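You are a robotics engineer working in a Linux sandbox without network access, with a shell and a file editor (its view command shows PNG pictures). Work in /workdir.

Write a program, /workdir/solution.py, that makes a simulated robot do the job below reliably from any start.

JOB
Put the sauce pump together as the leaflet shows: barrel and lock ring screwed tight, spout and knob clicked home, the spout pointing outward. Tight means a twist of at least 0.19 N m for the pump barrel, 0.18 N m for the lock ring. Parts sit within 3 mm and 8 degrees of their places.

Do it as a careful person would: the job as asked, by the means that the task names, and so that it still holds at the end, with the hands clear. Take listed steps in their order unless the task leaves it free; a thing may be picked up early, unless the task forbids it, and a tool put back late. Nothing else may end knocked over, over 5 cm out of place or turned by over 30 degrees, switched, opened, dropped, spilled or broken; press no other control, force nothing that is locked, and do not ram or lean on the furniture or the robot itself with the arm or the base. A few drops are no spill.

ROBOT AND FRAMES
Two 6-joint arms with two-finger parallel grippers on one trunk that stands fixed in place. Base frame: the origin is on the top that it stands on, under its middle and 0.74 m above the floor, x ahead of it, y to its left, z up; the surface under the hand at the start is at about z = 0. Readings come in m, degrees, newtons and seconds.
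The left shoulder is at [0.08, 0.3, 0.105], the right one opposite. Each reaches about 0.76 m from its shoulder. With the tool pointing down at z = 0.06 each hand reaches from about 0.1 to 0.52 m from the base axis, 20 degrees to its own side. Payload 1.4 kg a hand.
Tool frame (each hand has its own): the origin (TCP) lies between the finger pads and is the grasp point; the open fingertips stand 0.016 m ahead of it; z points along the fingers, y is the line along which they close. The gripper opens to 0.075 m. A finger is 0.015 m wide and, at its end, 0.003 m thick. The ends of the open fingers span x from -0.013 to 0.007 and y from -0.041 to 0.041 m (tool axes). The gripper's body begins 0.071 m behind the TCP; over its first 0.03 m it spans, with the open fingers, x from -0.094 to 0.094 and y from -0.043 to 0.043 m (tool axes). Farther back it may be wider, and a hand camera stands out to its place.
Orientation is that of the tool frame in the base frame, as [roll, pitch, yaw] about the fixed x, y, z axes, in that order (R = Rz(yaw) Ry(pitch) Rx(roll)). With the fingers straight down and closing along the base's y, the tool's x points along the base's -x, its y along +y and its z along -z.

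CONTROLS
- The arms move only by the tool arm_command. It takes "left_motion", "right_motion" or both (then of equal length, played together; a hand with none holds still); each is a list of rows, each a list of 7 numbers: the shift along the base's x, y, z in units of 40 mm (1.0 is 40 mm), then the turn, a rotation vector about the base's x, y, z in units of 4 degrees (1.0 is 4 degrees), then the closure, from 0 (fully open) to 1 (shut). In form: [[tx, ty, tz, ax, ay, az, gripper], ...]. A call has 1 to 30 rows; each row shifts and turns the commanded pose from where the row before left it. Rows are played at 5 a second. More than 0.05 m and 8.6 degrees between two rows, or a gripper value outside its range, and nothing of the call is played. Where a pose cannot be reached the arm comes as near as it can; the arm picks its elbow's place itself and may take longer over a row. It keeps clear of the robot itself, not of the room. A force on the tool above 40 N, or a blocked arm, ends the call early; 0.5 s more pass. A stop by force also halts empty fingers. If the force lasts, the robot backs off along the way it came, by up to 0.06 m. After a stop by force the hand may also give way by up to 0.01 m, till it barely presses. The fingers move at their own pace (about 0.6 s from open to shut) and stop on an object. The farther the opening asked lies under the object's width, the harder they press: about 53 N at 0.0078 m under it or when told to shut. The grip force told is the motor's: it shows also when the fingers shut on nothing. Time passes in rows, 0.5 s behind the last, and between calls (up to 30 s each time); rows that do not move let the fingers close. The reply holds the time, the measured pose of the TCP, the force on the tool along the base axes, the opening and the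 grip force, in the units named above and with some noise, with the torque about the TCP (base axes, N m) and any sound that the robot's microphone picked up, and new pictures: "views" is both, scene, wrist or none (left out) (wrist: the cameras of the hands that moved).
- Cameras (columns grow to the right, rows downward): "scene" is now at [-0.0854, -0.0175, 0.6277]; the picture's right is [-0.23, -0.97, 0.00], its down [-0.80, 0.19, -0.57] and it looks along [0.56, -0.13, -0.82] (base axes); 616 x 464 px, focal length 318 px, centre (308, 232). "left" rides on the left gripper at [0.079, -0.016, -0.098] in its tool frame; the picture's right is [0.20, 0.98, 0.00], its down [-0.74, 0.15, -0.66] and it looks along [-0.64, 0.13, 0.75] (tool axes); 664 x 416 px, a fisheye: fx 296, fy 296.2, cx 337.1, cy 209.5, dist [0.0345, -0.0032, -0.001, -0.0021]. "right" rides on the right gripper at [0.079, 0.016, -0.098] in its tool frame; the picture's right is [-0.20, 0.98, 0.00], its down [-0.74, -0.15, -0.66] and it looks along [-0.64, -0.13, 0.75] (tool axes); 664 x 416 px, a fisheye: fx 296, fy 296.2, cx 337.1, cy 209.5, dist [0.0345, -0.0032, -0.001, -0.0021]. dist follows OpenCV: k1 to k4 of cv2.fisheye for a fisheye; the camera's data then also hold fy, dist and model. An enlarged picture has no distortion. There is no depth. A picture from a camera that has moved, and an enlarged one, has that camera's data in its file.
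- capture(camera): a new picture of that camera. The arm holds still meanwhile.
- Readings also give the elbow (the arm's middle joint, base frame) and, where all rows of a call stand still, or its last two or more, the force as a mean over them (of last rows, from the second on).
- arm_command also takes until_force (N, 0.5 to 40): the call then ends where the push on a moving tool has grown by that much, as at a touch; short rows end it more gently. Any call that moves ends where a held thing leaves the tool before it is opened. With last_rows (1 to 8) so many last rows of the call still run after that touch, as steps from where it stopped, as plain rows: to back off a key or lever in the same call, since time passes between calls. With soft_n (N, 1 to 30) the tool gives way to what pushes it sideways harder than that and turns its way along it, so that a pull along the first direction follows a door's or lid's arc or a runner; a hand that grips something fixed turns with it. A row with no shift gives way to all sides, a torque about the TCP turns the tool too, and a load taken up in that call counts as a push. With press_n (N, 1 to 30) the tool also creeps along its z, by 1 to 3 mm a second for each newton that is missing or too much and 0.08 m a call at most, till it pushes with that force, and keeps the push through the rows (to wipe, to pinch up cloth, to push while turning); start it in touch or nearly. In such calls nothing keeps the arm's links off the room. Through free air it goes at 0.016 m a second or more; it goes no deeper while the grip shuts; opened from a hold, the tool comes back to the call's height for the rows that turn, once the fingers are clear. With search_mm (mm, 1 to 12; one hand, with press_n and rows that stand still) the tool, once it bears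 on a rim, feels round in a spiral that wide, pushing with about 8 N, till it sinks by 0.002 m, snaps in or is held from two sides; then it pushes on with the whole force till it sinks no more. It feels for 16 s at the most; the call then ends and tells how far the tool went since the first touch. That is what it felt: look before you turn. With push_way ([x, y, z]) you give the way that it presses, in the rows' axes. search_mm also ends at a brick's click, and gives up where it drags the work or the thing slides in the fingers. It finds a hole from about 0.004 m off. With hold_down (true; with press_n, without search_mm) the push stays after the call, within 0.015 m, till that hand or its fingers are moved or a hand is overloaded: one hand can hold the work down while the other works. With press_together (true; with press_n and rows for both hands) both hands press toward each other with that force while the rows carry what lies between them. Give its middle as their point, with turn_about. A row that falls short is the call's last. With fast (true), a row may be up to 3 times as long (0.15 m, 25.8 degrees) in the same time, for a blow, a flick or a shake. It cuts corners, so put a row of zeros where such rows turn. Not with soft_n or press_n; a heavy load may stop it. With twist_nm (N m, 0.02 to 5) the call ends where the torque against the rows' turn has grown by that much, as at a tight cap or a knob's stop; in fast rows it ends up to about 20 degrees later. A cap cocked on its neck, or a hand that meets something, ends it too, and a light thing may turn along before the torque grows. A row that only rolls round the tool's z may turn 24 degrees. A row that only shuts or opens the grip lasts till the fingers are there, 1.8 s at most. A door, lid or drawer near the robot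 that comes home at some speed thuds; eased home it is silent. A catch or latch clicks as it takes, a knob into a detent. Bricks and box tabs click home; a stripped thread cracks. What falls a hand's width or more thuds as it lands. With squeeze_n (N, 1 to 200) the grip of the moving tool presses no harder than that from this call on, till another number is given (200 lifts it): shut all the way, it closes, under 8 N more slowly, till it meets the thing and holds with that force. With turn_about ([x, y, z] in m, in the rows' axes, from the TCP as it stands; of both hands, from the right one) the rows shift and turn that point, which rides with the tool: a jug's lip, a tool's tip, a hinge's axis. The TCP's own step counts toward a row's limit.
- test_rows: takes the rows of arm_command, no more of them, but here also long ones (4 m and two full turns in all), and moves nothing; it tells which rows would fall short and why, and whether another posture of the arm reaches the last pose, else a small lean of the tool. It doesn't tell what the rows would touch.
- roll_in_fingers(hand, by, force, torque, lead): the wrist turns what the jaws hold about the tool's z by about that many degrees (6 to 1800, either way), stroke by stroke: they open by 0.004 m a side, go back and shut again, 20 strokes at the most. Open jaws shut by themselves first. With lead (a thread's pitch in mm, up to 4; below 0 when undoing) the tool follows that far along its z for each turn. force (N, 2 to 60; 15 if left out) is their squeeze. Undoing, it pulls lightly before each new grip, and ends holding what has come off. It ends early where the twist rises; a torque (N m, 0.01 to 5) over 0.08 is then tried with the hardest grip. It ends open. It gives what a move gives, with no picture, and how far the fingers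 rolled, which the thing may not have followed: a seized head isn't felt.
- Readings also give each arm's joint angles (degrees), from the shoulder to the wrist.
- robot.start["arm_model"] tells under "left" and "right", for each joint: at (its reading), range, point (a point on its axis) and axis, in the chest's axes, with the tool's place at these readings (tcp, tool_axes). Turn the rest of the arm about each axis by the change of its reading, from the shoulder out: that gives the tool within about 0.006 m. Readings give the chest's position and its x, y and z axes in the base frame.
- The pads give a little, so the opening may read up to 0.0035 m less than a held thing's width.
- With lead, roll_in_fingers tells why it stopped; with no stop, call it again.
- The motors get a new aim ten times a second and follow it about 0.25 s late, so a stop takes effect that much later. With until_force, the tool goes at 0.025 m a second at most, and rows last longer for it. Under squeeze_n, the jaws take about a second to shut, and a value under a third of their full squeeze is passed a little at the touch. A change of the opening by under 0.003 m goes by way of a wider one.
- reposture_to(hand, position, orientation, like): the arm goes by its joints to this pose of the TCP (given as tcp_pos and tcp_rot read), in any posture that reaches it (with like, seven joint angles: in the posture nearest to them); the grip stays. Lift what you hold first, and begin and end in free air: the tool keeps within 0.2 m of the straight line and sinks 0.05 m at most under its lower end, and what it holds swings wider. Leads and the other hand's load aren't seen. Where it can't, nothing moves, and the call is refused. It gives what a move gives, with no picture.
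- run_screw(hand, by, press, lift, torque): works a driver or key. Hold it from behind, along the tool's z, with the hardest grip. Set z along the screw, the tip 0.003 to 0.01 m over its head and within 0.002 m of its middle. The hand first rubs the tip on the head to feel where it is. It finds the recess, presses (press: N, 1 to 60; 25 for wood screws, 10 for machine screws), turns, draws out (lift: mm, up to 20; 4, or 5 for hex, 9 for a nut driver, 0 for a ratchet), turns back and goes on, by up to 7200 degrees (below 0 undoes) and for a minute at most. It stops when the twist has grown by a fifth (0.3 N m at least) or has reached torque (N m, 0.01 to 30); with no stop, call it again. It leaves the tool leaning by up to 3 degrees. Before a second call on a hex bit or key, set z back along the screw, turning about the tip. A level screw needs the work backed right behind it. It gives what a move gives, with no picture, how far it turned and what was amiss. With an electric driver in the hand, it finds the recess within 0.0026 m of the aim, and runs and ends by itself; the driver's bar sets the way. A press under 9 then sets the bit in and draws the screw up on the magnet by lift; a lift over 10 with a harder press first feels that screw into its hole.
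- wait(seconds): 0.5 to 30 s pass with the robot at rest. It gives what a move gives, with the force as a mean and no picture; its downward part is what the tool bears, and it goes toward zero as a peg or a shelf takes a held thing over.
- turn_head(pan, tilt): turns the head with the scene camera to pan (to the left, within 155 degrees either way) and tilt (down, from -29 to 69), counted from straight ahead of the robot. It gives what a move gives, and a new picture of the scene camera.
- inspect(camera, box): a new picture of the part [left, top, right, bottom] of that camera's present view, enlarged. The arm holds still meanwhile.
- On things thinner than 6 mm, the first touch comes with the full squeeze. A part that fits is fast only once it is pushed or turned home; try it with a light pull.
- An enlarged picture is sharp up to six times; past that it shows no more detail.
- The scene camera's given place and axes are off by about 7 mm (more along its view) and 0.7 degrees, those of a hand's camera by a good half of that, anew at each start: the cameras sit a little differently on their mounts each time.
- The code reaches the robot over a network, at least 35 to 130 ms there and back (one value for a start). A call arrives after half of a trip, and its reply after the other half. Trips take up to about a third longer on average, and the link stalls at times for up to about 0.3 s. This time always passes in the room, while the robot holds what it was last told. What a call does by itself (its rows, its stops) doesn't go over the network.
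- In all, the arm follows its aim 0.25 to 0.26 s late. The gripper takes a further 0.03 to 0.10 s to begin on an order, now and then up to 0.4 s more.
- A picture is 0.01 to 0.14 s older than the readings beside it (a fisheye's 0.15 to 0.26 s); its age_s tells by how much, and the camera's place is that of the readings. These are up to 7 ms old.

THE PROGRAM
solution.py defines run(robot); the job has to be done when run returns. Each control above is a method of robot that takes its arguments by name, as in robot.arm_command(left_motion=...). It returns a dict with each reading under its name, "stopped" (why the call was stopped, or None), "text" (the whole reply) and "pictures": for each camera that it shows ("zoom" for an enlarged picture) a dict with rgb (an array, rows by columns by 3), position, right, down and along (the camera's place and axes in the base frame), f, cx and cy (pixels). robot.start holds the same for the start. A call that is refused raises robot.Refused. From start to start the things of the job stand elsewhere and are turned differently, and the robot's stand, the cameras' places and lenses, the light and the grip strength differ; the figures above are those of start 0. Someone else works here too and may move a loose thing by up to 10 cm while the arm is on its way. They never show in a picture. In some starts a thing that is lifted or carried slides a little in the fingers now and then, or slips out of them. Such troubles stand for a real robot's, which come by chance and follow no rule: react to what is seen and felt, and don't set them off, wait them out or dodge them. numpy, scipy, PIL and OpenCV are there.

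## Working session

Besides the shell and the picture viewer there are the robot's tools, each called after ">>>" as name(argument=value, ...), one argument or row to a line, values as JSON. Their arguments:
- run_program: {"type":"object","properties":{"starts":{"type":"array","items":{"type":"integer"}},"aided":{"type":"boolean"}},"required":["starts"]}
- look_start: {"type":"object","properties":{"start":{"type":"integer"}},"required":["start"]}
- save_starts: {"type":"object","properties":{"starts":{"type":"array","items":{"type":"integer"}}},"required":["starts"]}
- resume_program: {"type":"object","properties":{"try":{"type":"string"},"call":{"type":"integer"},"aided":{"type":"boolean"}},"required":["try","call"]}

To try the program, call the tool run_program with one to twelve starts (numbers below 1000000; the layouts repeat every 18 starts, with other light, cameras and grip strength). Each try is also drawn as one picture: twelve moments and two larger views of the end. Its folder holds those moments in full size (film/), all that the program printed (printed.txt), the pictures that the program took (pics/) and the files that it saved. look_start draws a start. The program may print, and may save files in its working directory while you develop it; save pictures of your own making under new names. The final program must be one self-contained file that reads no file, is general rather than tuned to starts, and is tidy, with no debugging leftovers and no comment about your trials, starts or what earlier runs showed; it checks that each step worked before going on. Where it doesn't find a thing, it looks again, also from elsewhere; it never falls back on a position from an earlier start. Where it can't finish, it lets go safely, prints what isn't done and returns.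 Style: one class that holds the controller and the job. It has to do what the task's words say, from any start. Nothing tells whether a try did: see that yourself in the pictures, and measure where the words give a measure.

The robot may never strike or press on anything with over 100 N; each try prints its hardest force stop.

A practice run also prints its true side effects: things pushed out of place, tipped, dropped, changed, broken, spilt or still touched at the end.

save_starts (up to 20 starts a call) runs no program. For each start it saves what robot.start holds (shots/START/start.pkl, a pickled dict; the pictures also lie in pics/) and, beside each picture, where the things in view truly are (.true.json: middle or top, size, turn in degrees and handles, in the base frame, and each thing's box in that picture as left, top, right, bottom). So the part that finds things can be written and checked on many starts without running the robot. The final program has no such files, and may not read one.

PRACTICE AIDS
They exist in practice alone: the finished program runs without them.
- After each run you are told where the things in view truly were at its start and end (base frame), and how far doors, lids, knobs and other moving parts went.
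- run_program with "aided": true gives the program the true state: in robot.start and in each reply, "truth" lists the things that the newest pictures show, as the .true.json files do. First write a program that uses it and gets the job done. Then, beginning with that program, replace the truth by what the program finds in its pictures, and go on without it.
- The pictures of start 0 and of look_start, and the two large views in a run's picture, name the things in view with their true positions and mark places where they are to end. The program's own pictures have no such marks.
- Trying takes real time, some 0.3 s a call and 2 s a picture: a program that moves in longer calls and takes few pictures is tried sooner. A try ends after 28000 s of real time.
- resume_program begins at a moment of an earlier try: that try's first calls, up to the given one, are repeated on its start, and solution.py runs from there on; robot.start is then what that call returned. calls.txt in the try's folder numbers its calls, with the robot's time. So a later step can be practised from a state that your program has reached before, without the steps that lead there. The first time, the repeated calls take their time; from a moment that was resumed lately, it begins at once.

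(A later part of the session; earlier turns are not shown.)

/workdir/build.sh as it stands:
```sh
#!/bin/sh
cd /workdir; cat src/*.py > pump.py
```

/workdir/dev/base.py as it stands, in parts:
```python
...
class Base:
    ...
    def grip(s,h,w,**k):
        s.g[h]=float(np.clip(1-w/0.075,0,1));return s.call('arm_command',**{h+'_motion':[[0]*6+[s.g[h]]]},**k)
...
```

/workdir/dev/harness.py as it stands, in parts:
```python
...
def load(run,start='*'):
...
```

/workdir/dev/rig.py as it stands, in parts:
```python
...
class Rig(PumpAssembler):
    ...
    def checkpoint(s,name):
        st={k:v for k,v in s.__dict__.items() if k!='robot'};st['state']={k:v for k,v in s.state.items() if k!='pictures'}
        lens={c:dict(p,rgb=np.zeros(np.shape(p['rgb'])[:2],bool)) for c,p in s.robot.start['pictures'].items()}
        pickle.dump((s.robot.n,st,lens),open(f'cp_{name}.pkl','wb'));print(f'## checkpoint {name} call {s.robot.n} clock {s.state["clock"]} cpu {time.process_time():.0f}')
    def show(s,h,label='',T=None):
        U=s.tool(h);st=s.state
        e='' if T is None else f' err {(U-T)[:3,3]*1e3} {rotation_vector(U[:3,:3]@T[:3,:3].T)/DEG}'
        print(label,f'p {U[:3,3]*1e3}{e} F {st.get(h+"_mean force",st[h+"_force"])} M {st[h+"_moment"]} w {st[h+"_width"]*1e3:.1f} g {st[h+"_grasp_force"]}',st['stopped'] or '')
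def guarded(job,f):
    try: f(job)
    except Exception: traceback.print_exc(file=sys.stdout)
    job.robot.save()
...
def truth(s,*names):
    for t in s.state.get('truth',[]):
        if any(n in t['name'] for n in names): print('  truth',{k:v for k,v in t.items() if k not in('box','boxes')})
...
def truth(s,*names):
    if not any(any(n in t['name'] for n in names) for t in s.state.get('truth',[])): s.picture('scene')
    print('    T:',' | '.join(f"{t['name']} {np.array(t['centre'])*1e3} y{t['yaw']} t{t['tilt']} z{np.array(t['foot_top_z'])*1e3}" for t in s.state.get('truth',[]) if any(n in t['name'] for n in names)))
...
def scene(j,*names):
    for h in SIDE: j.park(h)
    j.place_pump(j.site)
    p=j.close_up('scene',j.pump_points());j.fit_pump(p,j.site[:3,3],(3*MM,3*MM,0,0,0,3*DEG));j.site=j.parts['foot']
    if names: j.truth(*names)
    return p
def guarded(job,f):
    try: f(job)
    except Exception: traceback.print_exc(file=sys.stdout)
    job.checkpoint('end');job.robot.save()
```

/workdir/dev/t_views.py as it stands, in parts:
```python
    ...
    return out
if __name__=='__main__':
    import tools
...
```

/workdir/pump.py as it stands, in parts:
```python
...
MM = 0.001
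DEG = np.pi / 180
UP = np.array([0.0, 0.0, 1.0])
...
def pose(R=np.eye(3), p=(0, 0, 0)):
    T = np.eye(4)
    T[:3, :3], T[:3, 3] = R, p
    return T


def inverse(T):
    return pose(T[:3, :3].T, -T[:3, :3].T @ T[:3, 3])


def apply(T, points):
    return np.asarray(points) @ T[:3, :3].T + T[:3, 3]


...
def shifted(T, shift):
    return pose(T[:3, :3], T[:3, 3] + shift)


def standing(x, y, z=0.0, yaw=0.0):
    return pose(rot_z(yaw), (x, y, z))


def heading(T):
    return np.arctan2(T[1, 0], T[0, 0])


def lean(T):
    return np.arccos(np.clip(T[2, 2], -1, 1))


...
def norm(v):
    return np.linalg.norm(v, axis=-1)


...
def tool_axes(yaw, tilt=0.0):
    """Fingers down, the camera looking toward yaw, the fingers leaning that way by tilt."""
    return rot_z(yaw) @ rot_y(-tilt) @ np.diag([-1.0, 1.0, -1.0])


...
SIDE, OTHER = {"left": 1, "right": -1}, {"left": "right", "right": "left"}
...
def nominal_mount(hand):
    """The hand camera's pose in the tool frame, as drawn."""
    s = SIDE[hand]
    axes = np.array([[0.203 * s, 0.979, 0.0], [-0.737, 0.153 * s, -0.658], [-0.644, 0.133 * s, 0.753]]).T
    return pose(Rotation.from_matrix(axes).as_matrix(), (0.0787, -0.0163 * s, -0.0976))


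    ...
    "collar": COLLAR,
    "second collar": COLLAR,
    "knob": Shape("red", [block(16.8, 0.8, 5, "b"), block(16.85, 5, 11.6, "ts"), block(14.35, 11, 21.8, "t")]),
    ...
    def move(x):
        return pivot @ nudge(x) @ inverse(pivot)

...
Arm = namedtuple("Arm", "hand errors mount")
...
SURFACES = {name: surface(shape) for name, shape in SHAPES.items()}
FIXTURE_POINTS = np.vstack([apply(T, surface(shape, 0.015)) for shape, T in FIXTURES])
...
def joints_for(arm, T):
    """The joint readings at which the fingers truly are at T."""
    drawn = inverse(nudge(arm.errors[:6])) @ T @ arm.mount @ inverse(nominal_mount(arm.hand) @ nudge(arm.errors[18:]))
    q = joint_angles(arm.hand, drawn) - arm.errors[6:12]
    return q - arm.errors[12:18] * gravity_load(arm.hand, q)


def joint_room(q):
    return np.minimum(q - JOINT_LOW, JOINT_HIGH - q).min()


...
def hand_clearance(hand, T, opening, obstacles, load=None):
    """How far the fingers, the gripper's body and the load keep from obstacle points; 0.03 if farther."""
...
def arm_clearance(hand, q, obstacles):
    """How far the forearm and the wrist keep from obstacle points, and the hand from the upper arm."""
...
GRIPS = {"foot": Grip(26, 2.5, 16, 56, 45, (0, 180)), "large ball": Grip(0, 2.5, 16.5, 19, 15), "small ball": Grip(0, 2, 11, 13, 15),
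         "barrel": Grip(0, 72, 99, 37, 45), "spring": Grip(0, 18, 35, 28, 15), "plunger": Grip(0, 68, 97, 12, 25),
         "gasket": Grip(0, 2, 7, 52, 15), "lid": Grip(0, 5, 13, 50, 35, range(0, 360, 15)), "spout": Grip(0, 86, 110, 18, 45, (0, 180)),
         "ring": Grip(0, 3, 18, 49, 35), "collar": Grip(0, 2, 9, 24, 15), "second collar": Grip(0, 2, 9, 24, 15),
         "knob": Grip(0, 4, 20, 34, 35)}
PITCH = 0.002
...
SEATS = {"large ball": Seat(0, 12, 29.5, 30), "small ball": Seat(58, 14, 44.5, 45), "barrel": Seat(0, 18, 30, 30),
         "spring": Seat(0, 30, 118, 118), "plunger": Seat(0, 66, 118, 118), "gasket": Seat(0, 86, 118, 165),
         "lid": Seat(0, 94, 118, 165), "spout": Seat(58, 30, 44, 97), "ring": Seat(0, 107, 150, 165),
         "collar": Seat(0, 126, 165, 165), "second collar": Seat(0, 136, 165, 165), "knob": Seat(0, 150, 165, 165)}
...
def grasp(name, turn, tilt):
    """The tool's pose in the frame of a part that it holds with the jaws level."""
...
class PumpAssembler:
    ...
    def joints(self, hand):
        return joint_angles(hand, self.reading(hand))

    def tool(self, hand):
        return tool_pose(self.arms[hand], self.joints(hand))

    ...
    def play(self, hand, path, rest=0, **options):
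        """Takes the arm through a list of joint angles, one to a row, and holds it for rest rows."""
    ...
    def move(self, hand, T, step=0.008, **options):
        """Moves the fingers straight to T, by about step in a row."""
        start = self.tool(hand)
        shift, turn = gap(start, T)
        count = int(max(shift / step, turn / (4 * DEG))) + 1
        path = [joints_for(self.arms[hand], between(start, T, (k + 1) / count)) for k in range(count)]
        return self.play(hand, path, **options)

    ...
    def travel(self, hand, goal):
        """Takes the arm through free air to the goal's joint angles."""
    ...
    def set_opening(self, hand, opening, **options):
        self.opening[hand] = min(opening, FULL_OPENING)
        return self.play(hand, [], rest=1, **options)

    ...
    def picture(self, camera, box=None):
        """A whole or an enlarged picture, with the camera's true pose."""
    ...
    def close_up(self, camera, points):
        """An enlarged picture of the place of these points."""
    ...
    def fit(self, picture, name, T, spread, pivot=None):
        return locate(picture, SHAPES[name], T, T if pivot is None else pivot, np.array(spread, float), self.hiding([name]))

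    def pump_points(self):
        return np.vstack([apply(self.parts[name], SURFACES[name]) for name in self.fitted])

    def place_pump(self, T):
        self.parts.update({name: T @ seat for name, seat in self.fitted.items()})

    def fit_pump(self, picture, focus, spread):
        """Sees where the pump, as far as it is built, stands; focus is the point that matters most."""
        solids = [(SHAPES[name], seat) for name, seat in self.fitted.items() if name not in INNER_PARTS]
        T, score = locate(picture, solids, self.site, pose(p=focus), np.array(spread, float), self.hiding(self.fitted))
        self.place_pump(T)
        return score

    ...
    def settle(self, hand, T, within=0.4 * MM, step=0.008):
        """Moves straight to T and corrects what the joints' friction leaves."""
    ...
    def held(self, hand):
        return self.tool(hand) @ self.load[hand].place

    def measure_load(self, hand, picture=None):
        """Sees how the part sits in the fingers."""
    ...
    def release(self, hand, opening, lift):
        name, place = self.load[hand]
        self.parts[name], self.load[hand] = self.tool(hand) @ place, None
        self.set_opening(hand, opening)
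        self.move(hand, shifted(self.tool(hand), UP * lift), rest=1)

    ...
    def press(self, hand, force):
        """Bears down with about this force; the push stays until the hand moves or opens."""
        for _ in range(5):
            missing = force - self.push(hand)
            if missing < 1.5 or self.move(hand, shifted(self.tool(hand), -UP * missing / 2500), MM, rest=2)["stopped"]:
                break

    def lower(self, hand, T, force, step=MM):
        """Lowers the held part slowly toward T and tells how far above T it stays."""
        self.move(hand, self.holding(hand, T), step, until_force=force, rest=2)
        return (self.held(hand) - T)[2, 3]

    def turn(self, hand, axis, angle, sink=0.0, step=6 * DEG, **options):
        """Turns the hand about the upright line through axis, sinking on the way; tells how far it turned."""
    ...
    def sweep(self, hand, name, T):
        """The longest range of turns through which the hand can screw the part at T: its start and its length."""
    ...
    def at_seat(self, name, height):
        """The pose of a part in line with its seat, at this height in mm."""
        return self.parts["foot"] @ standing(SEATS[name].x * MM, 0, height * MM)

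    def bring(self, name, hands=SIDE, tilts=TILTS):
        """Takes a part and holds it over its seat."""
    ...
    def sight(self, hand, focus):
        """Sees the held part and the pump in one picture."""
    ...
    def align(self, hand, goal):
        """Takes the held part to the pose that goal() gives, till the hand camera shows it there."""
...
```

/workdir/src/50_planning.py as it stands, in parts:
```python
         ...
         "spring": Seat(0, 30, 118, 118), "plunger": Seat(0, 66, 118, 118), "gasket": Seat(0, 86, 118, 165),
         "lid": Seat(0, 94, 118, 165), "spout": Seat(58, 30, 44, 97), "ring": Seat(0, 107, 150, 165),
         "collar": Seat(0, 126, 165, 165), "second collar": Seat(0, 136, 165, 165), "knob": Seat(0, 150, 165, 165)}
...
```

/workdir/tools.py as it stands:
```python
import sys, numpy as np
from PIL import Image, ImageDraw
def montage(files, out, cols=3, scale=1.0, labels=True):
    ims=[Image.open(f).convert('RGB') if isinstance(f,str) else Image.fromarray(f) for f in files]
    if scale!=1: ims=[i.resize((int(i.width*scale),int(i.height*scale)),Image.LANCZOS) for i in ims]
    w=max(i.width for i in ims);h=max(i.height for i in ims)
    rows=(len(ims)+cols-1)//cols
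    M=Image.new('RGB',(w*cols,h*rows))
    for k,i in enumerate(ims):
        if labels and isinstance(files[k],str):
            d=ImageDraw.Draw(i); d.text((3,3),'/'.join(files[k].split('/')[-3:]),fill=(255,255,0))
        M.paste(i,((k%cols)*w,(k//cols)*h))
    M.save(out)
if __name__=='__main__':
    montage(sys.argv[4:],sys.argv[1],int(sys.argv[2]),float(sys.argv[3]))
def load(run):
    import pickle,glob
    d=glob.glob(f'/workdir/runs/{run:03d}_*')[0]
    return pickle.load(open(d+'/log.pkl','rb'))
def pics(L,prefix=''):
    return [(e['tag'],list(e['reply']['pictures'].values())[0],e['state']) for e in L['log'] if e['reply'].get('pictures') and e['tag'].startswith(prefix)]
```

>>> resume_program(
  try="020_start0",
  call=421,
  aided=true,
)

```text
start 0: the program ran to its end; ended at 844 s after 48 calls; force stops 0; side effects: pump lid is still touched; picture: runs/027_start0/film.png
truly, at the start (base frame, m): valve foot middle [0.172, 0.018, 0.022], turned -99.0 degrees; large ball middle [0.241, -0.008, 0.01], turned -103.0 degrees; small ball middle [0.322, -0.217, 0.007], turned 2.0 degrees; return spring middle [0.173, -0.191, 0.018], turned -171.0 degrees; plunger middle [0.254, -0.063, 0.05], turned -151.0 degrees; lid gasket middle [0.319, 0.005, 0.004], turned 174.0 degrees; pump lid middle [0.426, 0.031, 0.007], turned -89.0 degrees; portion collar middle [0.406, -0.236, 0.005], turned -87.0 degrees; portion collar middle [0.352, -0.323, 0.005], turned 129.0 degrees; pump barrel middle [0.283, 0.142, 0.05], turned 43.0 degrees; spout tube middle [0.403, -0.129, 0.068], turned 6.0 degrees; lock ring middle [0.521, -0.269, 0.009], turned 26.0 degrees; plunger knob middle [0.273, -0.35, 0.012], turned 17.0 degrees; jet strainer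 middle [0.391, -0.453, 0.016], turned 90.0 degrees; jet strainer middle [0.347, -0.453, 0.016], turned 90.0 degrees; jet strainer middle [0.303, -0.453, 0.016], turned 90.0 degrees
truly, at the end (base frame, m): valve foot middle [0.163, 0.016, 0.022], turned 78.0 degrees; plunger middle [0.158, -0.01, 0.116], turned -132.0 degrees; pump lid middle [0.163, 0.014, 0.102], turned 77.0 degrees; portion collar middle [0.406, -0.236, 0.005], turned -87.0 degrees; portion collar middle [0.352, -0.323, 0.005], turned 129.0 degrees; pump barrel middle [0.158, -0.01, 0.068], turned -14.0 degrees; spout tube middle [0.403, -0.129, 0.068], turned 6.0 degrees; plunger knob middle [0.273, -0.35, 0.012], turned 17.0 degrees; drying block middle [0.323, -0.137, 0.017], turned -84.0 degrees; sauce pump leaflet middle [0.61, 0.036, 0.133], turned -90.0 degrees
resumed at 421 drift 0.023670445707675222
lid right tilt 10.0 merit [2.49 0.85]
over p [158.32 -11.74 195.89] F [1.0, 0.3, 1.1] M [-0.07, -0.01, 0.0] w 49.2 g 30.7 
   miss [-0.83 -0.56  0.04] 0.15308518647363153
   miss [ 0.38 -0.33 -0.11] 0.08329445766201425
   miss [ 0.28 -0.27 -0.32] 0.17595908287325332
aligned p [158.87  -9.64 142.68] F [-0.03, -0.67, -0.91] M [0.0, 0.0, -0.01] w 49.2 g 30.8 
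## checkpoint aligned call 463 clock 820.2 cpu 8
clock: 842.8
left_tcp_pos: [-0.0271, 0.6257, 0.244]
left_tcp_rot: [179.8, 24.1, -75.0]
left_force: [0.7, -1.0, 0.1]
left_mean force: [-0.02, 0.22, 0.21]
left_moment: [-0.01, 0.03, 0.01]
left_width: 0.0674
left_grasp_force: 0.0
left_joint angles: [-104.9, 7.5, 0.0, 69.2, 79.2, 90.2, 0.1]
left_elbow: [0.0465, 0.3523, 0.3658]
right_tcp_pos: [0.1557, 0.0016, 0.121]
right_tcp_rot: [175.8, -13.1, 135.1]
right_force: [0.5, -1.3, 4.9]
right_mean force: [0.82, -0.42, 6.07]
right_moment: [-0.01, 0.2, 0.07]
right_width: 0.049
right_grasp_force: 31.1
right_joint angles: [58.7, -0.8, 0.0, 109.8, 63.7, 78.3, 104.8]
right_elbow: [0.0698, -0.2845, 0.3699]
right joints allow a turn about the tool's z of: [10
searched p [158.89 -11.86 115.16] F [0.82, -0.42, 6.07] M [-0.01, 0.2, 0.07] w 49.0 g 31.1 
  [469] fit lid 0.89 at [158.47 -11.01  93.74] d [ 0.52 -0.53  0.35] w [-2.51 -2.33 -0.33]
  [469] pump 0.69 at [158.13 -10.11   0.1 ] d [-0.26 -0.47  0.1 ] w [-0.01 -0.04 -0.12]
[-0.81 -0.57 93.64] 1.2543972683361166
    T: valve foot [163.  16.  22.] y78.0 t0 z[ 0. 44.] | lid gasket [157. -10.  91.] y153.0 t1 z[86. 96.] | pump lid [163.  14. 102.] y77.0 t2 z[ 93. 111.] | pump barrel [158. -10.  68.] y-14.0 t0 z[ 18. 118.]
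## checkpoint end call 469 clock 843.8 cpu 9
```

```bash
cd /workdir && python3 - <<'E'
import sys;sys.path[:0]=['/workdir','/workdir/dev']
from harness import load
L=load(27)
for e in L['log']:
    if 'search_mm' in e['args']:
        print(e['reply']['text'][640:]);print({k:v for k,v in e['reply'].items() if not k.startswith(('left','right','text','truth'))})
E
cat > solution.py <<'E'
import sys; sys.path.insert(0,'/workdir/dev')
from rig import *
def tail(r):
    return [l for l in r['text'].split('\n') if not l.startswith(('left','right','clock','chest','head','truth'))]
def go(j):
    n,h='lid','right'
    j.release(h,.066,.07);j.fitted[n]=standing(0,0,.094);p=scene(j)
    T,sc=j.fit(p,n,j.parts[n],(.3*MM,.3*MM,MM,DEG,DEG,3*DEG));j.fitted[n]=inverse(j.site)@T;j.place_pump(j.site)
    j.checkpoint('lid')
    n='spout';h,put=j.bring(n);j.show(h,'over');print(j.joints(h)/DEG)
    j.measure_load(h)
    j.align(h,lambda:j.parts['lid']@standing(.058,0,.006));j.show(h,'aligned');j.checkpoint('aligned')
    r=j.play(h,[],rest=2,press_n=4,search_mm=4,push_way=[0,0,-1]);print(tail(r));j.show(h,'searched')
    j.sight(h,j.at_seat(n,100)[:3,3]);print((inverse(j.parts['foot'])@j.held(h))[:3,3]*1e3,lean(j.held(h))/DEG)
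    j.truth('foot','spout','lid')
def run(robot): guarded(Rig(robot,(27,'end')),go)
E
python3 -c "import solution"
```

```text
0.3699]
right joints allow a turn about the tool's z of: [10.0, -230.0]
the right tool went since the first touch: [-0.0004, -0.0005, 0.0001]
chest position: [-0.0001, 0.0002, 0.1049]
chest axes: [[1.0, 0.0, 0.0], [0.0, 1.0, 0.0], [0.0, 0.0, 1.0]]
head pan, tilt: [-0.1, 60.0]
{'stopped': None, 'clock': 842.8, 'the right tool went since the first touch': [-0.0004, -0.0005, 0.0001], 'chest position': [-0.0001, 0.0002, 0.1049], 'chest axes': [[1.0, 0.0, 0.0], [0.0, 1.0, 0.0], [0.0, 0.0, 1.0]], 'head pan, tilt': [-0.1, 60.0], 'pictures': {}}
```

>>> resume_program(
  try="027_start0",
  call=469,
  aided=true,
)

```text
start 0: the program ran to its end; ended at 908 s after 35 calls; force stops 0; side effects: spout tube is still touched; picture: runs/028_start0/film.png
truly, at the start (base frame, m): valve foot middle [0.172, 0.018, 0.022], turned -99.0 degrees; large ball middle [0.241, -0.008, 0.01], turned -103.0 degrees; small ball middle [0.322, -0.217, 0.007], turned 2.0 degrees; return spring middle [0.173, -0.191, 0.018], turned -171.0 degrees; plunger middle [0.254, -0.063, 0.05], turned -151.0 degrees; lid gasket middle [0.319, 0.005, 0.004], turned 174.0 degrees; pump lid middle [0.426, 0.031, 0.007], turned -89.0 degrees; portion collar middle [0.406, -0.236, 0.005], turned -87.0 degrees; portion collar middle [0.352, -0.323, 0.005], turned 129.0 degrees; pump barrel middle [0.283, 0.142, 0.05], turned 43.0 degrees; spout tube middle [0.403, -0.129, 0.068], turned 6.0 degrees; lock ring middle [0.521, -0.269, 0.009], turned 26.0 degrees; plunger knob middle [0.273, -0.35, 0.012], turned 17.0 degrees; jet strainer middle [0.391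, -0.453, 0.016], turned 90.0 degrees; jet strainer middle [0.347, -0.453, 0.016], turned 90.0 degrees; jet strainer middle [0.303, -0.453, 0.016], turned 90.0 degrees
truly, at the end (base frame, m): valve foot middle [0.163, 0.015, 0.022], turned 78.0 degrees; plunger middle [0.158, -0.01, 0.116], turned -132.0 degrees; lid gasket middle [0.157, -0.01, 0.09], turned 154.0 degrees; pump lid middle [0.163, 0.014, 0.101], turned 77.0 degrees; portion collar middle [0.406, -0.236, 0.005], turned -87.0 degrees; portion collar middle [0.352, -0.323, 0.005], turned 129.0 degrees; pump barrel middle [0.158, -0.01, 0.068], turned -14.0 degrees; spout tube middle [0.176, 0.072, 0.097], turned 77.0 degrees; plunger knob middle [0.273, -0.35, 0.012], turned 17.0 degrees; drying block middle [0.323, -0.137, 0.017], turned -84.0 degrees; sauce pump leaflet middle [0.61, 0.036, 0.133], turned -90.0 degrees
resumed at 469 drift 0.000509901951359288
  [474] pump 0.75 at [158.26 -10.     0.  ] d [-0.07 -0.37  0.  ] w [-0.    0.   -0.75]
  [474] fit lid 0.85 at [158.29 -10.23  93.93] d [ 0.03 -0.23 -0.07] w [-0.04  0.03  0.01]
## checkpoint lid call 474 clock 857.3 cpu 2
spout right tilt 20.0 merit [2.83 2.99]
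  [478] fit spout 0.68 at [ 373.91 -131.71    4.  ] d [-0.64  0.46  0.02] w [0.03 0.   0.65]
  [486] fit spout 0.62 at [ 374.27 -131.75   62.36] d [ 0.5  -0.72  0.44] w [-0.39 -0.27 -0.03]
over p [171.3   40.95 209.75] F [1.6, 3.4, 1.7] M [-0.02, 0.03, -0.03] w 16.8 g 44.8 
[73.19 14.43 66.64 76.13 -1.   -0.47]
  [488] fit spout 0.87 at [172.29  43.77 107.36] d [0.1  0.08 0.3 ] w [-0.01  0.01  0.  ]
  [496] fit spout 0.85 at [170.18  45.91  98.98] d [0.12 0.11 0.08] w [-0.1  -0.05  0.1 ]
  [496] pump 0.84 at [156.88 -10.87  -0.25] d [-1.31 -0.87 -0.26] w [-0.01  0.02 -0.03]
   miss [ 0.32  0.45 -0.64] 0.097324769312481
  [501] fit spout 0.80 at [170.02  45.74  99.44] d [-0.09  0.15 -0.13] w [0.11 0.1  0.05]
  [501] pump 0.85 at [156.94 -10.91  -0.22] d [-1.25 -0.93 -0.22] w [ 0.    0.02 -0.05]
   miss [ 0.1   0.34 -0.21] 0.18288549042879965
aligned p [169.17  41.5  201.85] F [0.42, 1.2, -0.12] M [0.01, -0.01, -0.01] w 16.8 g 44.7 
## checkpoint aligned call 501 clock 895.7 cpu 6
['the right tool went since the first touch: [-0.0002, 0.0003, -0.0008]', 'heard: snap', 'stopped in row 2 (right hand): it sank and bears again, or is held from two sides; the commanded pose is now the measured one']
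searched p [168.1   41.66 134.99] F [0.78, 2.84, 2.23] M [-0.28, 0.12, -0.04] w 16.8 g 44.8 stopped in row 2 (right hand): it sank and bears again, or is held from two sides; the commanded pose is now the measured one
  [504] fit spout 0.00 at [169.24  46.87  32.64] d [0. 0. 0.] w [0. 0. 0.]
  [504] pump 0.82 at [156.64 -11.2   -0.13] d [-1.37 -1.3  -0.1 ] w [ 0.03  0.   -0.25]
[59.43  0.9  32.75] 0.6869776633207911
    T: valve foot [163.  15.  22.] y78.0 t0 z[ 0. 44.] | lid gasket [157. -10.  90.] y154.0 t0 z[86. 94.] | pump lid [163.  14. 101.] y77.0 t0 z[ 94. 108.] | spout tube [176.  72.  97.] y77.0 t0 z[ 32. 161.]
## checkpoint end call 504 clock 907.5 cpu 7
```

```bash
cd /workdir && rm -f tmp/a.png; python3 tools.py tmp/a.png 2 0.7 runs/028_start0/pump_0474.jpg runs/028_start0/fit_0488_spout.jpg runs/028_start0/pump_0501.jpg runs/028_start0/pump_0504.jpg
cat > solution.py <<'E'
import sys; sys.path.insert(0,'/workdir/dev')
from rig import *
def tail(r):
    return [l for l in r['text'].split('\n') if not l.startswith(('left','right','clock','chest','head','truth'))]
def go(j):
    n,h='spout','right'
    for f in (8,15,25):
        r=j.play(h,[],rest=8,press_n=f,push_way=[0,0,-1]);print(tail(r));j.show(h,f'pressed {f}');j.truth('spout')
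    T=j.tool(h)
    for k in range(7):
        r=j.move(h,shifted(j.tool(h),UP*.002),rest=2);print(tail(r),end='');j.show(h,f'pull {k}')
    j.picture('scene');j.truth('foot','spout','lid')
def run(robot): guarded(Rig(robot,(28,'end')),go)
E
```

```text
(no output)
```

View /workdir/tmp/a.png

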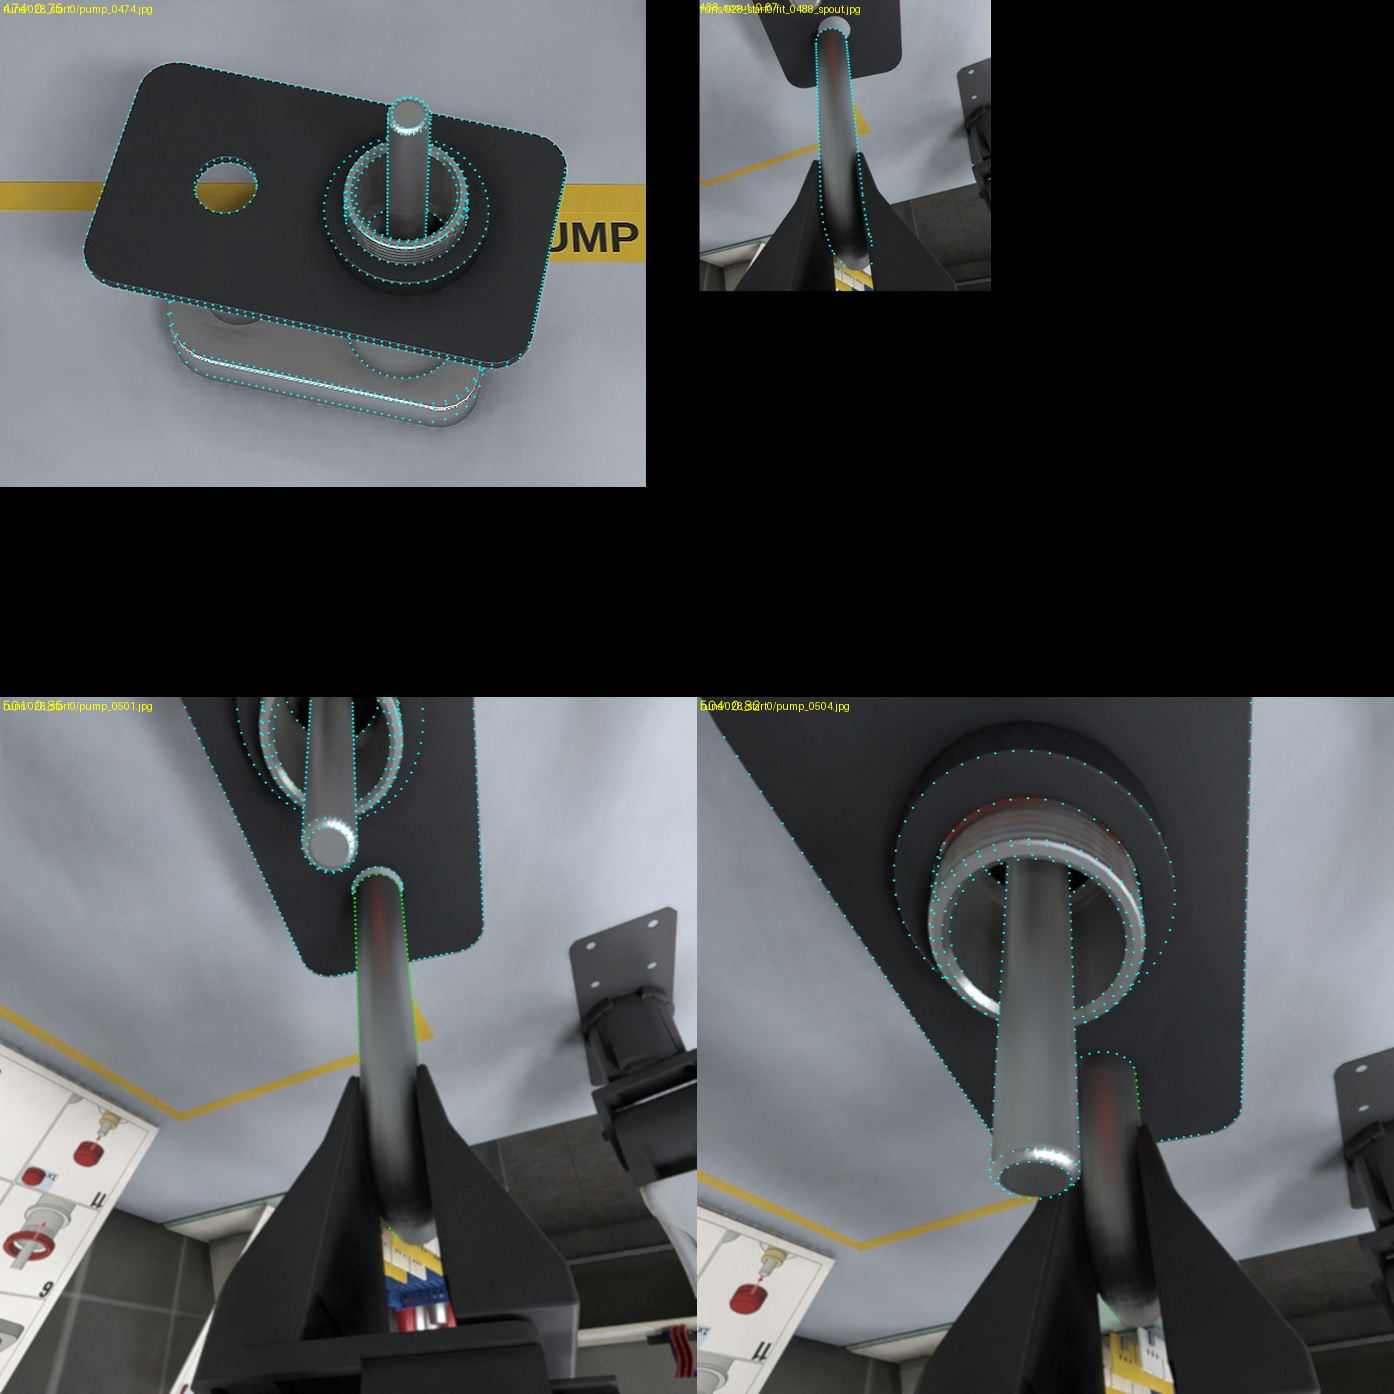

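>>> resume_program(
  try="028_start0",
  call=504,
  aided=true,
)

```text
start 0: the program ran to its end; ended at 923 s after 11 calls; force stops 0; side effects: spout tube is still touched; picture: runs/029_start0/film.png
truly, at the start (base frame, m): valve foot middle [0.172, 0.018, 0.022], turned -99.0 degrees; large ball middle [0.241, -0.008, 0.01], turned -103.0 degrees; small ball middle [0.322, -0.217, 0.007], turned 2.0 degrees; return spring middle [0.173, -0.191, 0.018], turned -171.0 degrees; plunger middle [0.254, -0.063, 0.05], turned -151.0 degrees; lid gasket middle [0.319, 0.005, 0.004], turned 174.0 degrees; pump lid middle [0.426, 0.031, 0.007], turned -89.0 degrees; portion collar middle [0.406, -0.236, 0.005], turned -87.0 degrees; portion collar middle [0.352, -0.323, 0.005], turned 129.0 degrees; pump barrel middle [0.283, 0.142, 0.05], turned 43.0 degrees; spout tube middle [0.403, -0.129, 0.068], turned 6.0 degrees; lock ring middle [0.521, -0.269, 0.009], turned 26.0 degrees; plunger knob middle [0.273, -0.35, 0.012], turned 17.0 degrees; jet strainer middle [0.391, -0.453, 0.016], turned 90.0 degrees; jet strainer middle [0.347, -0.453, 0.016], turned 90.0 degrees; jet strainer middle [0.303, -0.453, 0.016], turned 90.0 degrees
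truly, at the end (base frame, m): valve foot middle [0.163, 0.016, 0.022], turned 78.0 degrees; plunger middle [0.158, -0.01, 0.116], turned -132.0 degrees; lid gasket middle [0.157, -0.01, 0.09], turned 154.0 degrees; pump lid middle [0.163, 0.014, 0.101], turned 77.0 degrees; portion collar middle [0.406, -0.236, 0.005], turned -87.0 degrees; portion collar middle [0.352, -0.323, 0.005], turned 129.0 degrees; pump barrel middle [0.158, -0.01, 0.068], turned -14.0 degrees; spout tube middle [0.176, 0.072, 0.097], turned 77.0 degrees; plunger knob middle [0.273, -0.35, 0.012], turned 17.0 degrees; drying block middle [0.323, -0.137, 0.017], turned -84.0 degrees; sauce pump leaflet middle [0.61, 0.036, 0.133], turned -90.0 degrees
resumed at 504 drift 0.0015394804318340665
[]
pressed 8 p [168.79  40.51 133.19] F [-0.31, -0.54, 9.38] M [-0.17, 0.06, 0.03] w 17.2 g 44.3 
    T: spout tube [176.  72.  97.] y77.0 t0 z[ 32. 161.]
[]
pressed 15 p [168.88  40.58 132.87] F [-0.54, -2.4, 15.31] M [-0.27, 0.07, -0.05] w 17.2 g 44.0 
    T: spout tube [176.  72.  97.] y77.0 t0 z[ 32. 161.]
[]
pressed 25 p [168.56  40.65 128.25] F [-1.22, -3.98, 22.73] M [-0.26, 0.12, -0.03] w 17.2 g 44.2 
    T: spout tube [176.  72.  97.] y77.0 t0 z[ 32. 161.]
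[]pull 0 p [168.65  41.17 129.14] F [-1.99, -6.94, 19.85] M [0.26, -0.01, -0.04] w 17.2 g 43.8 
[]pull 1 p [168.8   40.84 131.68] F [-1.64, -5.91, 20.33] M [-0.07, 0.06, 0.01] w 17.2 g 44.4 
[]pull 2 p [168.79  40.95 132.18] F [-1.52, -6.66, 17.77] M [0.18, -0.06, -0.04] w 17.2 g 44.3 
[]pull 3 p [168.79  40.86 132.34] F [-1.9, -6.15, 14.82] M [0.22, -0.06, 0.0] w 17.2 g 44.2 
[]pull 4 p [169.17  40.79 132.8 ] F [-1.47, -4.53, 11.35] M [0.13, -0.05, -0.01] w 17.2 g 44.9 
[]pull 5 p [169.36  40.82 133.38] F [-1.51, -3.59, 7.78] M [-0.05, 0.0, -0.03] w 17.2 g 44.7 
[]pull 6 p [169.45  40.82 133.75] F [-0.98, -1.57, 4.54] M [0.03, -0.09, 0.02] w 17.2 g 44.0 
    T: valve foot [163.  16.  22.] y78.0 t0 z[ 0. 44.] | lid gasket [157. -10.  90.] y154.0 t0 z[86. 94.] | pump lid [163.  14. 101.] y77.0 t0 z[ 94. 108.] | spout tube [176.  72.  97.] y77.0 t0 z[ 32. 161.]
## checkpoint end call 515 clock 922.6 cpu 1
```

```bash
cd /workdir && sed -i 's/"spout": Seat(58, 30, 44, 97)/"spout": Seat(58, 32, 97, 97)/' src/50_planning.py && sh build.sh && cat >> dev/rig.py <<'E'
def tail(r):
    return [l for l in r['text'].split('\n') if not l.startswith(('left','right','clock','chest','head','truth'))]
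def refit(j,p,n,spread):
    T,sc=j.fit(p,n,j.parts[n],spread);j.fitted[n]=inverse(j.site)@T;j.place_pump(j.site)
E
cat > solution.py <<'E'
import sys; sys.path.insert(0,'/workdir/dev')
from rig import *
def go(j):
    n,h='spout','right'
    j.release(h,.034,.04);j.fitted[n]=standing(.058,0,.032);p=scene(j)
    refit(j,p,n,(.3*MM,.3*MM,MM,DEG,DEG,3*DEG));refit(j,p,'plunger',(.3*MM,.3*MM,.3*MM,2*DEG,2*DEG,0))
    j.checkpoint('spout')
    n='ring';h,put=j.bring(n);j.show(h,'over');print(j.joints(h)/DEG)
    j.measure_load(h)
    rod=lambda z:pose(j.parts['foot'][:3,:3],apply(j.parts['plunger'],(0,0,.099))+(0,0,z*MM))
    j.align(h,lambda:rod(-12));j.show(h,'aligned');j.checkpoint('aligned')
    left=j.lower(h,rod(-25),6);j.show(h,f'left {left*1e3:.1f}');j.sight(h,rod(0)[:3,3]);j.truth('plunger','ring')
    j.align(h,lambda:j.at_seat(n,121))
    r=j.play(h,[],rest=2,press_n=5,search_mm=3,push_way=[0,0,-1]);print(tail(r));j.show(h,'searched')
    j.sight(h,j.at_seat(n,115)[:3,3]);print((inverse(j.parts['foot'])@j.held(h))[:3,3]*1e3,lean(j.held(h))/DEG)
    j.truth('foot','ring','plunger')
def run(robot): guarded(Rig(robot,(29,'end')),go)
E
```

```text
(no output)
```

>>> resume_program(
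  try="029_start0",
  call=515,
  aided=true,
)

```text
start 0: the program ran to its end; ended at 1028 s after 65 calls; force stops 0; side effects: lock ring is still touched; picture: runs/030_start0/film.png
truly, at the start (base frame, m): valve foot middle [0.172, 0.018, 0.022], turned -99.0 degrees; large ball middle [0.241, -0.008, 0.01], turned -103.0 degrees; small ball middle [0.322, -0.217, 0.007], turned 2.0 degrees; return spring middle [0.173, -0.191, 0.018], turned -171.0 degrees; plunger middle [0.254, -0.063, 0.05], turned -151.0 degrees; lid gasket middle [0.319, 0.005, 0.004], turned 174.0 degrees; pump lid middle [0.426, 0.031, 0.007], turned -89.0 degrees; portion collar middle [0.406, -0.236, 0.005], turned -87.0 degrees; portion collar middle [0.352, -0.323, 0.005], turned 129.0 degrees; pump barrel middle [0.283, 0.142, 0.05], turned 43.0 degrees; spout tube middle [0.403, -0.129, 0.068], turned 6.0 degrees; lock ring middle [0.521, -0.269, 0.009], turned 26.0 degrees; plunger knob middle [0.273, -0.35, 0.012], turned 17.0 degrees; jet strainer middle [0.391, -0.453, 0.016], turned 90.0 degrees; jet strainer middle [0.347, -0.453, 0.016], turned 90.0 degrees; jet strainer middle [0.303, -0.453, 0.016], turned 90.0 degrees
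truly, at the end (base frame, m): valve foot middle [0.163, 0.016, 0.022], turned 77.0 degrees; plunger middle [0.158, -0.01, 0.116], turned -133.0 degrees; pump lid middle [0.163, 0.014, 0.101], turned 77.0 degrees; portion collar middle [0.352, -0.323, 0.005], turned 129.0 degrees; pump barrel middle [0.158, -0.01, 0.068], turned -14.0 degrees; spout tube middle [0.176, 0.072, 0.097], turned 77.0 degrees; lock ring middle [0.158, -0.01, 0.124], turned 102.0 degrees; plunger knob middle [0.273, -0.35, 0.012], turned 17.0 degrees; drying block middle [0.323, -0.137, 0.017], turned -84.0 degrees
04  0.  ]
  [539] pump 0.79 at [157.34 -10.53   0.03] d [-1.05 -0.96  0.03] w [-0.01  0.   -0.08]
   miss [1.2  1.16 0.39] 0.19042121375381144
  [547] fit ring 0.58 at [156.86 -11.48 153.01] d [ 0.01  0.02 -0.01] w [ 0.03  0.01 -0.  ]
  [547] pump 0.78 at [157.14 -10.38   0.02] d [-1.29 -0.8   0.02] w [-0.01 -0.01 -0.01]
   miss [-0.86 -0.91 -0.03] 0.19361074272579723
  [555] fit ring 0.59 at [157.72 -10.06 153.57] d [-0.03 -0.03  0.01] w [-0.01  0.    0.  ]
  [555] pump 0.79 at [157.75 -10.62   0.01] d [-0.64 -1.04  0.01] w [-0.01  0.   -0.19]
   miss [-0.65  0.75  0.54] 0.26315137620695744
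  [560] fit ring 0.58 at [158.35 -10.79 152.97] d [-0.   -0.03  0.03] w [-0.03  0.02 -0.  ]
  [560] pump 0.78 at [157.67 -10.51   0.09] d [-0.7  -0.94  0.09] w [-0.01  0.01 -0.13]
   miss [ 0.03 -0.08 -0.14] 0.1174552990933728
aligned p [157.4  -14.29 173.13] F [0.35, 1.36, 0.46] M [-0.01, 0.03, 0.01] w 49.2 g 31.5 
## checkpoint aligned call 560 clock 987.1 cpu 10
left -0.8 p [158.18 -14.17 159.52] F [0.56, 1.11, 0.9] M [-0.02, -0.06, 0.0] w 49.2 g 31.3 
  [563] fit ring 0.56 at [159.2  -10.65 139.37] d [ 0.04  0.05 -0.01] w [ 0.13 -0.04 -0.  ]
  [563] pump 0.78 at [158.14 -10.71   0.13] d [-0.22 -1.11  0.13] w [-0.01  0.01 -0.21]
    T: plunger [158. -10. 116.] y-132.0 t0 z[ 66. 165.] | lock ring [159.  -9. 149.] y103.0 t0 z[139. 158.] | plunger knob [ 273. -350.   12.] y17.0 t0 z[ 0. 23.]
  [569] fit ring 0.60 at [158.07 -10.82 121.23] d [-0.05 -0.16  0.21] w [ 0.12  0.02 -0.  ]
  [569] pump 0.71 at [157.61 -10.49  -0.01] d [-0.86 -0.98 -0.01] w [ 0.02 -0.04 -0.08]
   miss [ 0.53 -0.29  0.24] 0.2980698761492444
  [577] fit ring 0.59 at [156.74 -10.42 120.69] d [-0.05 -0.04  0.04] w [-0.03  0.04  0.  ]
  [577] pump 0.65 at [157.28 -10.5    0.07] d [-1.19 -0.98  0.07] w [ 0.02 -0.03 -0.05]
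   miss [-0.47  0.12 -0.39] 0.1278201368339616
['the right tool went since the first touch: [0.0, 0.0002, -0.0006]']
searched p [155.91 -14.28 132.67] F [0.45, -0.96, 6.41] M [0.17, -0.02, -0.06] w 49.2 g 31.0 
  [580] fit ring 0.58 at [156.84 -11.02 113.49] d [-0.05 -0.03  0.64] w [0.24 0.16 0.  ]
  [580] pump 0.71 at [157.12 -10.28  -0.48] d [-1.35 -0.76 -0.48] w [ 0.02 -0.03 -0.18]
[ -0.74   0.05 113.97] 0.25315475792680575
    T: valve foot [163.  16.  22.] y78.0 t0 z[ 0. 44.] | plunger [158. -10. 116.] y-133.0 t0 z[ 66. 165.] | lock ring [158. -10. 124.] y102.0 t0 z[114. 133.] | plunger knob [ 273. -350.   12.] y17.0 t0 z[ 0. 23.]
## checkpoint end call 580 clock 1027.7 cpu 16
```

```bash
cd /workdir && cat > solution.py <<'E'
import sys; sys.path.insert(0,'/workdir/dev')
from rig import *
def go(j):
    n,h='ring','right';j.verbose=False
    j.release(h,.066,.06);j.fitted[n]=standing(0,0,.114);p=scene(j)
    refit(j,p,n,(.3*MM,.3*MM,MM,DEG,DEG,0));refit(j,p,'plunger',(.3*MM,.3*MM,.3*MM,2*DEG,2*DEG,0));print(j.fitted[n][:3,3]*1e3)
    j.checkpoint('ringon')
    h='left';T=j.parts[n]
    print('sweeps',[(hh,j.sweep(hh,n,T)) for hh in SIDE])
    first,length=j.sweep(h,n,T);grip=GRIPS[n]
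    j.set_opening(h,.062);j.travel(h,joints_for(j.arms[h],shifted(standing(*T[:3,3])@grasp(n,first,0),UP*.012)))
    total=0
    for k in range(12):
        j.play(h,[],rest=1);f=j.parts[n][:3,3];pts=j.pump_points();p=j.close_up(h,pts[norm(pts-f)<.08])
        sc=j.fit_pump(p,f,(2*MM,2*MM,.3*MM,.1*DEG,.1*DEG,2*DEG));F=j.parts['foot'];j.site=standing(*F[:2,3],0,heading(F))
        T,s2=j.fit(p,n,j.parts[n],(.3*MM,.3*MM,MM,0,0,0));j.fitted[n]=standing(0,0,(inverse(F)@T)[2,3]);j.place_pump(F);T=standing(*j.parts[n][:3,3])
        print(k,f'pump {sc:.2f} {F[:2,3]*1e3} {heading(F)/DEG:.1f} ring {s2:.2f} z {j.fitted[n][2,3]*1e3:.1f}',end=' ')
        j.settle(h,T@grasp(n,first,0));j.set_opening(h,0,squeeze_n=grip.force);j.play(h,[],rest=2)
        if k and tight: break
        j.press(h,5)
        turned=-j.turn(h,T[:3,3],-length,PITCH*length/(2*np.pi),twist_nm=0.15);total+=turned;tight=j.state['stopped']
        print(f'{turned/DEG:.0f}/{total/DEG:.0f} F',j.state[h+'_mean force'] if h+'_mean force' in j.state else '',j.state[h+'_moment'][2],'STOP' if tight else '')
        j.set_opening(h,.059)
        j.turn(h,T[:3,3],(heading(tool_axes(first*DEG))-heading(j.tool(h))+20*DEG)%(2*np.pi)-20*DEG,step=8*DEG)
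    j.checkpoint('snug');j.truth('foot','ring')
def run(robot): guarded(Rig(robot,(30,'end')),go)
E
```

```text
(no output)
```

>>> resume_program(
  try="030_start0",
  call=580,
  aided=true,
)

```text
start 0: the program ran to its end; ended at 1237 s after 159 calls; force stops 0; side effects: none; picture: runs/031_start0/film.png
truly, at the start (base frame, m): valve foot middle [0.172, 0.018, 0.022], turned -99.0 degrees; large ball middle [0.241, -0.008, 0.01], turned -103.0 degrees; small ball middle [0.322, -0.217, 0.007], turned 2.0 degrees; return spring middle [0.173, -0.191, 0.018], turned -171.0 degrees; plunger middle [0.254, -0.063, 0.05], turned -151.0 degrees; lid gasket middle [0.319, 0.005, 0.004], turned 174.0 degrees; pump lid middle [0.426, 0.031, 0.007], turned -89.0 degrees; portion collar middle [0.406, -0.236, 0.005], turned -87.0 degrees; portion collar middle [0.352, -0.323, 0.005], turned 129.0 degrees; pump barrel middle [0.283, 0.142, 0.05], turned 43.0 degrees; spout tube middle [0.403, -0.129, 0.068], turned 6.0 degrees; lock ring middle [0.521, -0.269, 0.009], turned 26.0 degrees; plunger knob middle [0.273, -0.35, 0.012], turned 17.0 degrees; jet strainer middle [0.391, -0.453, 0.016], turned 90.0 degrees; jet strainer middle [0.347, -0.453, 0.016], turned 90.0 degrees; jet strainer middle [0.303, -0.453, 0.016], turned 90.0 degrees
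truly, at the end (base frame, m): valve foot middle [0.163, 0.016, 0.022], turned 78.0 degrees; plunger middle [0.158, -0.009, 0.116], turned -132.0 degrees; pump lid middle [0.163, 0.014, 0.101], turned 77.0 degrees; portion collar middle [0.406, -0.236, 0.005], turned -87.0 degrees; portion collar middle [0.352, -0.323, 0.005], turned 129.0 degrees; spout tube middle [0.176, 0.073, 0.097], turned 77.0 degrees; lock ring middle [0.158, -0.009, 0.122], turned -138.0 degrees; plunger knob middle [0.273, -0.35, 0.012], turned 17.0 degrees; drying block middle [0.323, -0.137, 0.017], turned -84.0 degrees; jet strainer middle [0.259, -0.497, 0.016], turned 90.0 degrees; jet strainer middle [0.259, -0.453, 0.016], turned 90.0 degrees; spray header middle [0.305, -0.72, 0.02], turned -90.0 degrees; jet strainer middle [0.303, -0.497, 0.016], turned 90.0 degrees; jet strainer middle [0.303, -0.453, 0.016], turned 90.0 degrees; strainer block middle [0.325, -0.475, 0.007], turned -90.0 degrees; jet strainer middle [0.347, -0.497, 0.016], turned 90.0 degrees
resumed at 580 drift 0.0024269322199023118
[  0.12   0.1  113.84]
## checkpoint ringon call 585 clock 1041.7 cpu 3
sweeps [('left', (200, 0.3490658503988659)), ('right', (110, 1.2217304763960306))]
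0 pump 0.62 [157.51 -10.46] 77.3 ring 0.54 z 113.1 20/20 F [0.59, -3.2, 3.99] 0.02 
1 pump 0.66 [157.22 -10.36] 77.3 ring 0.54 z 112.8 19/39 F [-0.53, -1.62, 8.91] 0.03 
2 pump 0.68 [158.01 -10.37] 77.4 ring 0.56 z 112.8 20/59 F [0.18, -3.09, 6.13] 0.0 
3 pump 0.66 [156.51 -10.87] 77.1 ring 0.52 z 112.8 20/79 F [0.22, -2.85, 5.42] 0.03 
4 pump 0.67 [157.03 -10.07] 77.2 ring 0.54 z 112.6 20/100 F [-0.11, -3.71, 8.13] 0.03 
5 pump 0.68 [157.42 -10.22] 77.3 ring 0.54 z 112.5 20/119 F [0.57, -2.97, 4.35] 0.0 
6 pump 0.67 [157.78  -9.99] 77.5 ring 0.56 z 112.3 20/139 F [-0.57, -2.58, 6.57] 0.01 
7 pump 0.68 [158.   -9.8] 77.5 ring 0.57 z 112.3 20/159 F [0.48, -1.86, 6.51] 0.03 
8 pump 0.69 [157.91 -10.07] 77.5 ring 0.56 z 112.2 20/179 F [-0.23, -1.76, 6.11] 0.0 
9 pump 0.68 [157.32 -10.01] 77.4 ring 0.56 z 111.9 20/199 F [0.04, -1.63, 7.79] -0.01 
10 pump 0.67 [157.61 -10.21] 77.4 ring 0.56 z 111.9 19/218 F [0.17, -0.57, 5.44] 0.03 
11 pump 0.65 [157.65 -10.2 ] 77.5 ring 0.55 z 111.9 20/238 F [0.86, -3.38, 4.77] 0.03 
## checkpoint snug call 739 clock 1237.4 cpu 22
    T: valve foot [163.  16.  22.] y78.0 t0 z[ 0. 44.] | lock ring [158.  -9. 122.] y-138.0 t0 z[113. 132.]
## checkpoint end call 739 clock 1237.4 cpu 22
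```

```bash
cd /workdir && cat > dev/t_site.py <<'E'
import sys;sys.path[:0]=['/workdir','/workdir/dev']
from rig import *
arms={h:Arm(h,np.zeros(24),nominal_mount(h)) for h in SIDE}
ORDER=['foot','barrel','plunger','gasket','lid','spout','ring','collar','second collar','knob']
def pts(F,upto):
    return np.vstack([FIXTURE_POINTS]+[apply(F@(standing(SEATS[n].x*MM,0,SEATS[n].height*MM) if n!='foot' else np.eye(4)),SURFACES[n]) for n in ORDER[:ORDER.index(upto)]])
def sweep(h,name,F,tilt,room=4):
    obs=pts(F,name);free=[]
    for turn in range(0,360,10):
        ok=True
        for z in (6,0):
            tool=standing(*F[:2,3],(SEATS[name].height+z)*MM)@grasp(name,turn,tilt);q=joints_for(arms[h],tool)
            ok=ok and joint_room(q)>room*DEG and hand_clearance(h,tool,GRIPS[name].width*MM+.008,obs[obs[:,2]>tool[2,3]-.018])>4*MM and arm_clearance(h,q,obs)>.012
        free.append(ok)
    L=[next((k for k in range(25) if not free[(f-k)%36]),25)-1 for f in range(36)]
    return max(L)*10
if __name__=='__main__':
  for x in (.16,.2,.24,.28,.32):
    for y in (-.06,0,.05):
        az=np.arctan2(.3-y,.06-x)/DEG
        F=standing(x,y,0,az*DEG)
        print(x,y,round(az),'barrel',[sweep('left','barrel',F,t) for t in (0,5,10)],'ring',[[sweep('left','ring',standing(x,y,0,(az+d)*DEG),t) for t in (0,5,10)] for d in (-40,-20,0)],'right',[sweep('right','ring',standing(x,y,0,(az-40)*DEG),t) for t in (0,10)])
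E
python3 dev/t_site.py
```

```text
0.16 -0.06 106 barrel [230, 230, 220] ring [[40, 200, 190], [40, 220, 190], [40, 230, 190]] right [60, 220]
0.16 0 108 barrel [230, 230, 160] ring [[190, 200, 160], [210, 220, 160], [230, 230, 160]] right [60, 160]
0.16 0.05 112 barrel [240, 230, 220] ring [[200, 190, 220], [220, 210, 220], [230, 230, 220]] right [50, 190]
0.2 -0.06 111 barrel [90, 220, 220] ring [[20, 170, 160], [20, 180, 160], [30, 180, 160]] right [70, 220]
0.2 0 115 barrel [230, 230, 230] ring [[190, 200, 230], [210, 220, 230], [230, 230, 230]] right [60, 230]
0.2 0.05 119 barrel [240, 220, 220] ring [[190, 190, 220], [210, 210, 220], [230, 220, 220]] right [40, 180]
0.24 -0.06 117 barrel [50, 230, 200] ring [[10, -10, 140], [10, -10, 140], [10, -10, 140]] right [70, 220]
0.24 0 121 barrel [230, 220, 220] ring [[100, 190, 200], [100, 210, 200], [110, 220, 200]] right [80, 200]
0.24 0.05 126 barrel [230, 230, 220] ring [[190, 200, 220], [210, 220, 220], [230, 230, 220]] right [20, 160]
0.28 -0.06 121 barrel [20, 160, 160] ring [[-10, -10, 100], [-10, -10, 100], [-10, -10, 100]] right [90, 220]
0.28 0 126 barrel [230, 230, 220] ring [[50, 200, 190], [50, 220, 190], [50, 230, 190]] right [40, 190]
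0.28 0.05 131 barrel [230, 220, 220] ring [[190, 190, 220], [210, 210, 220], [230, 220, 220]] right [-10, 120]
0.32 -0.06 126 barrel [-10, -10, 110] ring [[-10, -10, -10], [-10, -10, -10], [-10, -10, -10]] right [80, 200]
0.32 0 131 barrel [60, 220, 200] ring [[10, 60, 150], [10, 60, 150], [20, 60, 150]] right [20, 150]
0.32 0.05 136 barrel [230, 230, 220] ring [[70, 200, 190], [70, 220, 190], [70, 230, 190]] right [-10, 30]
```

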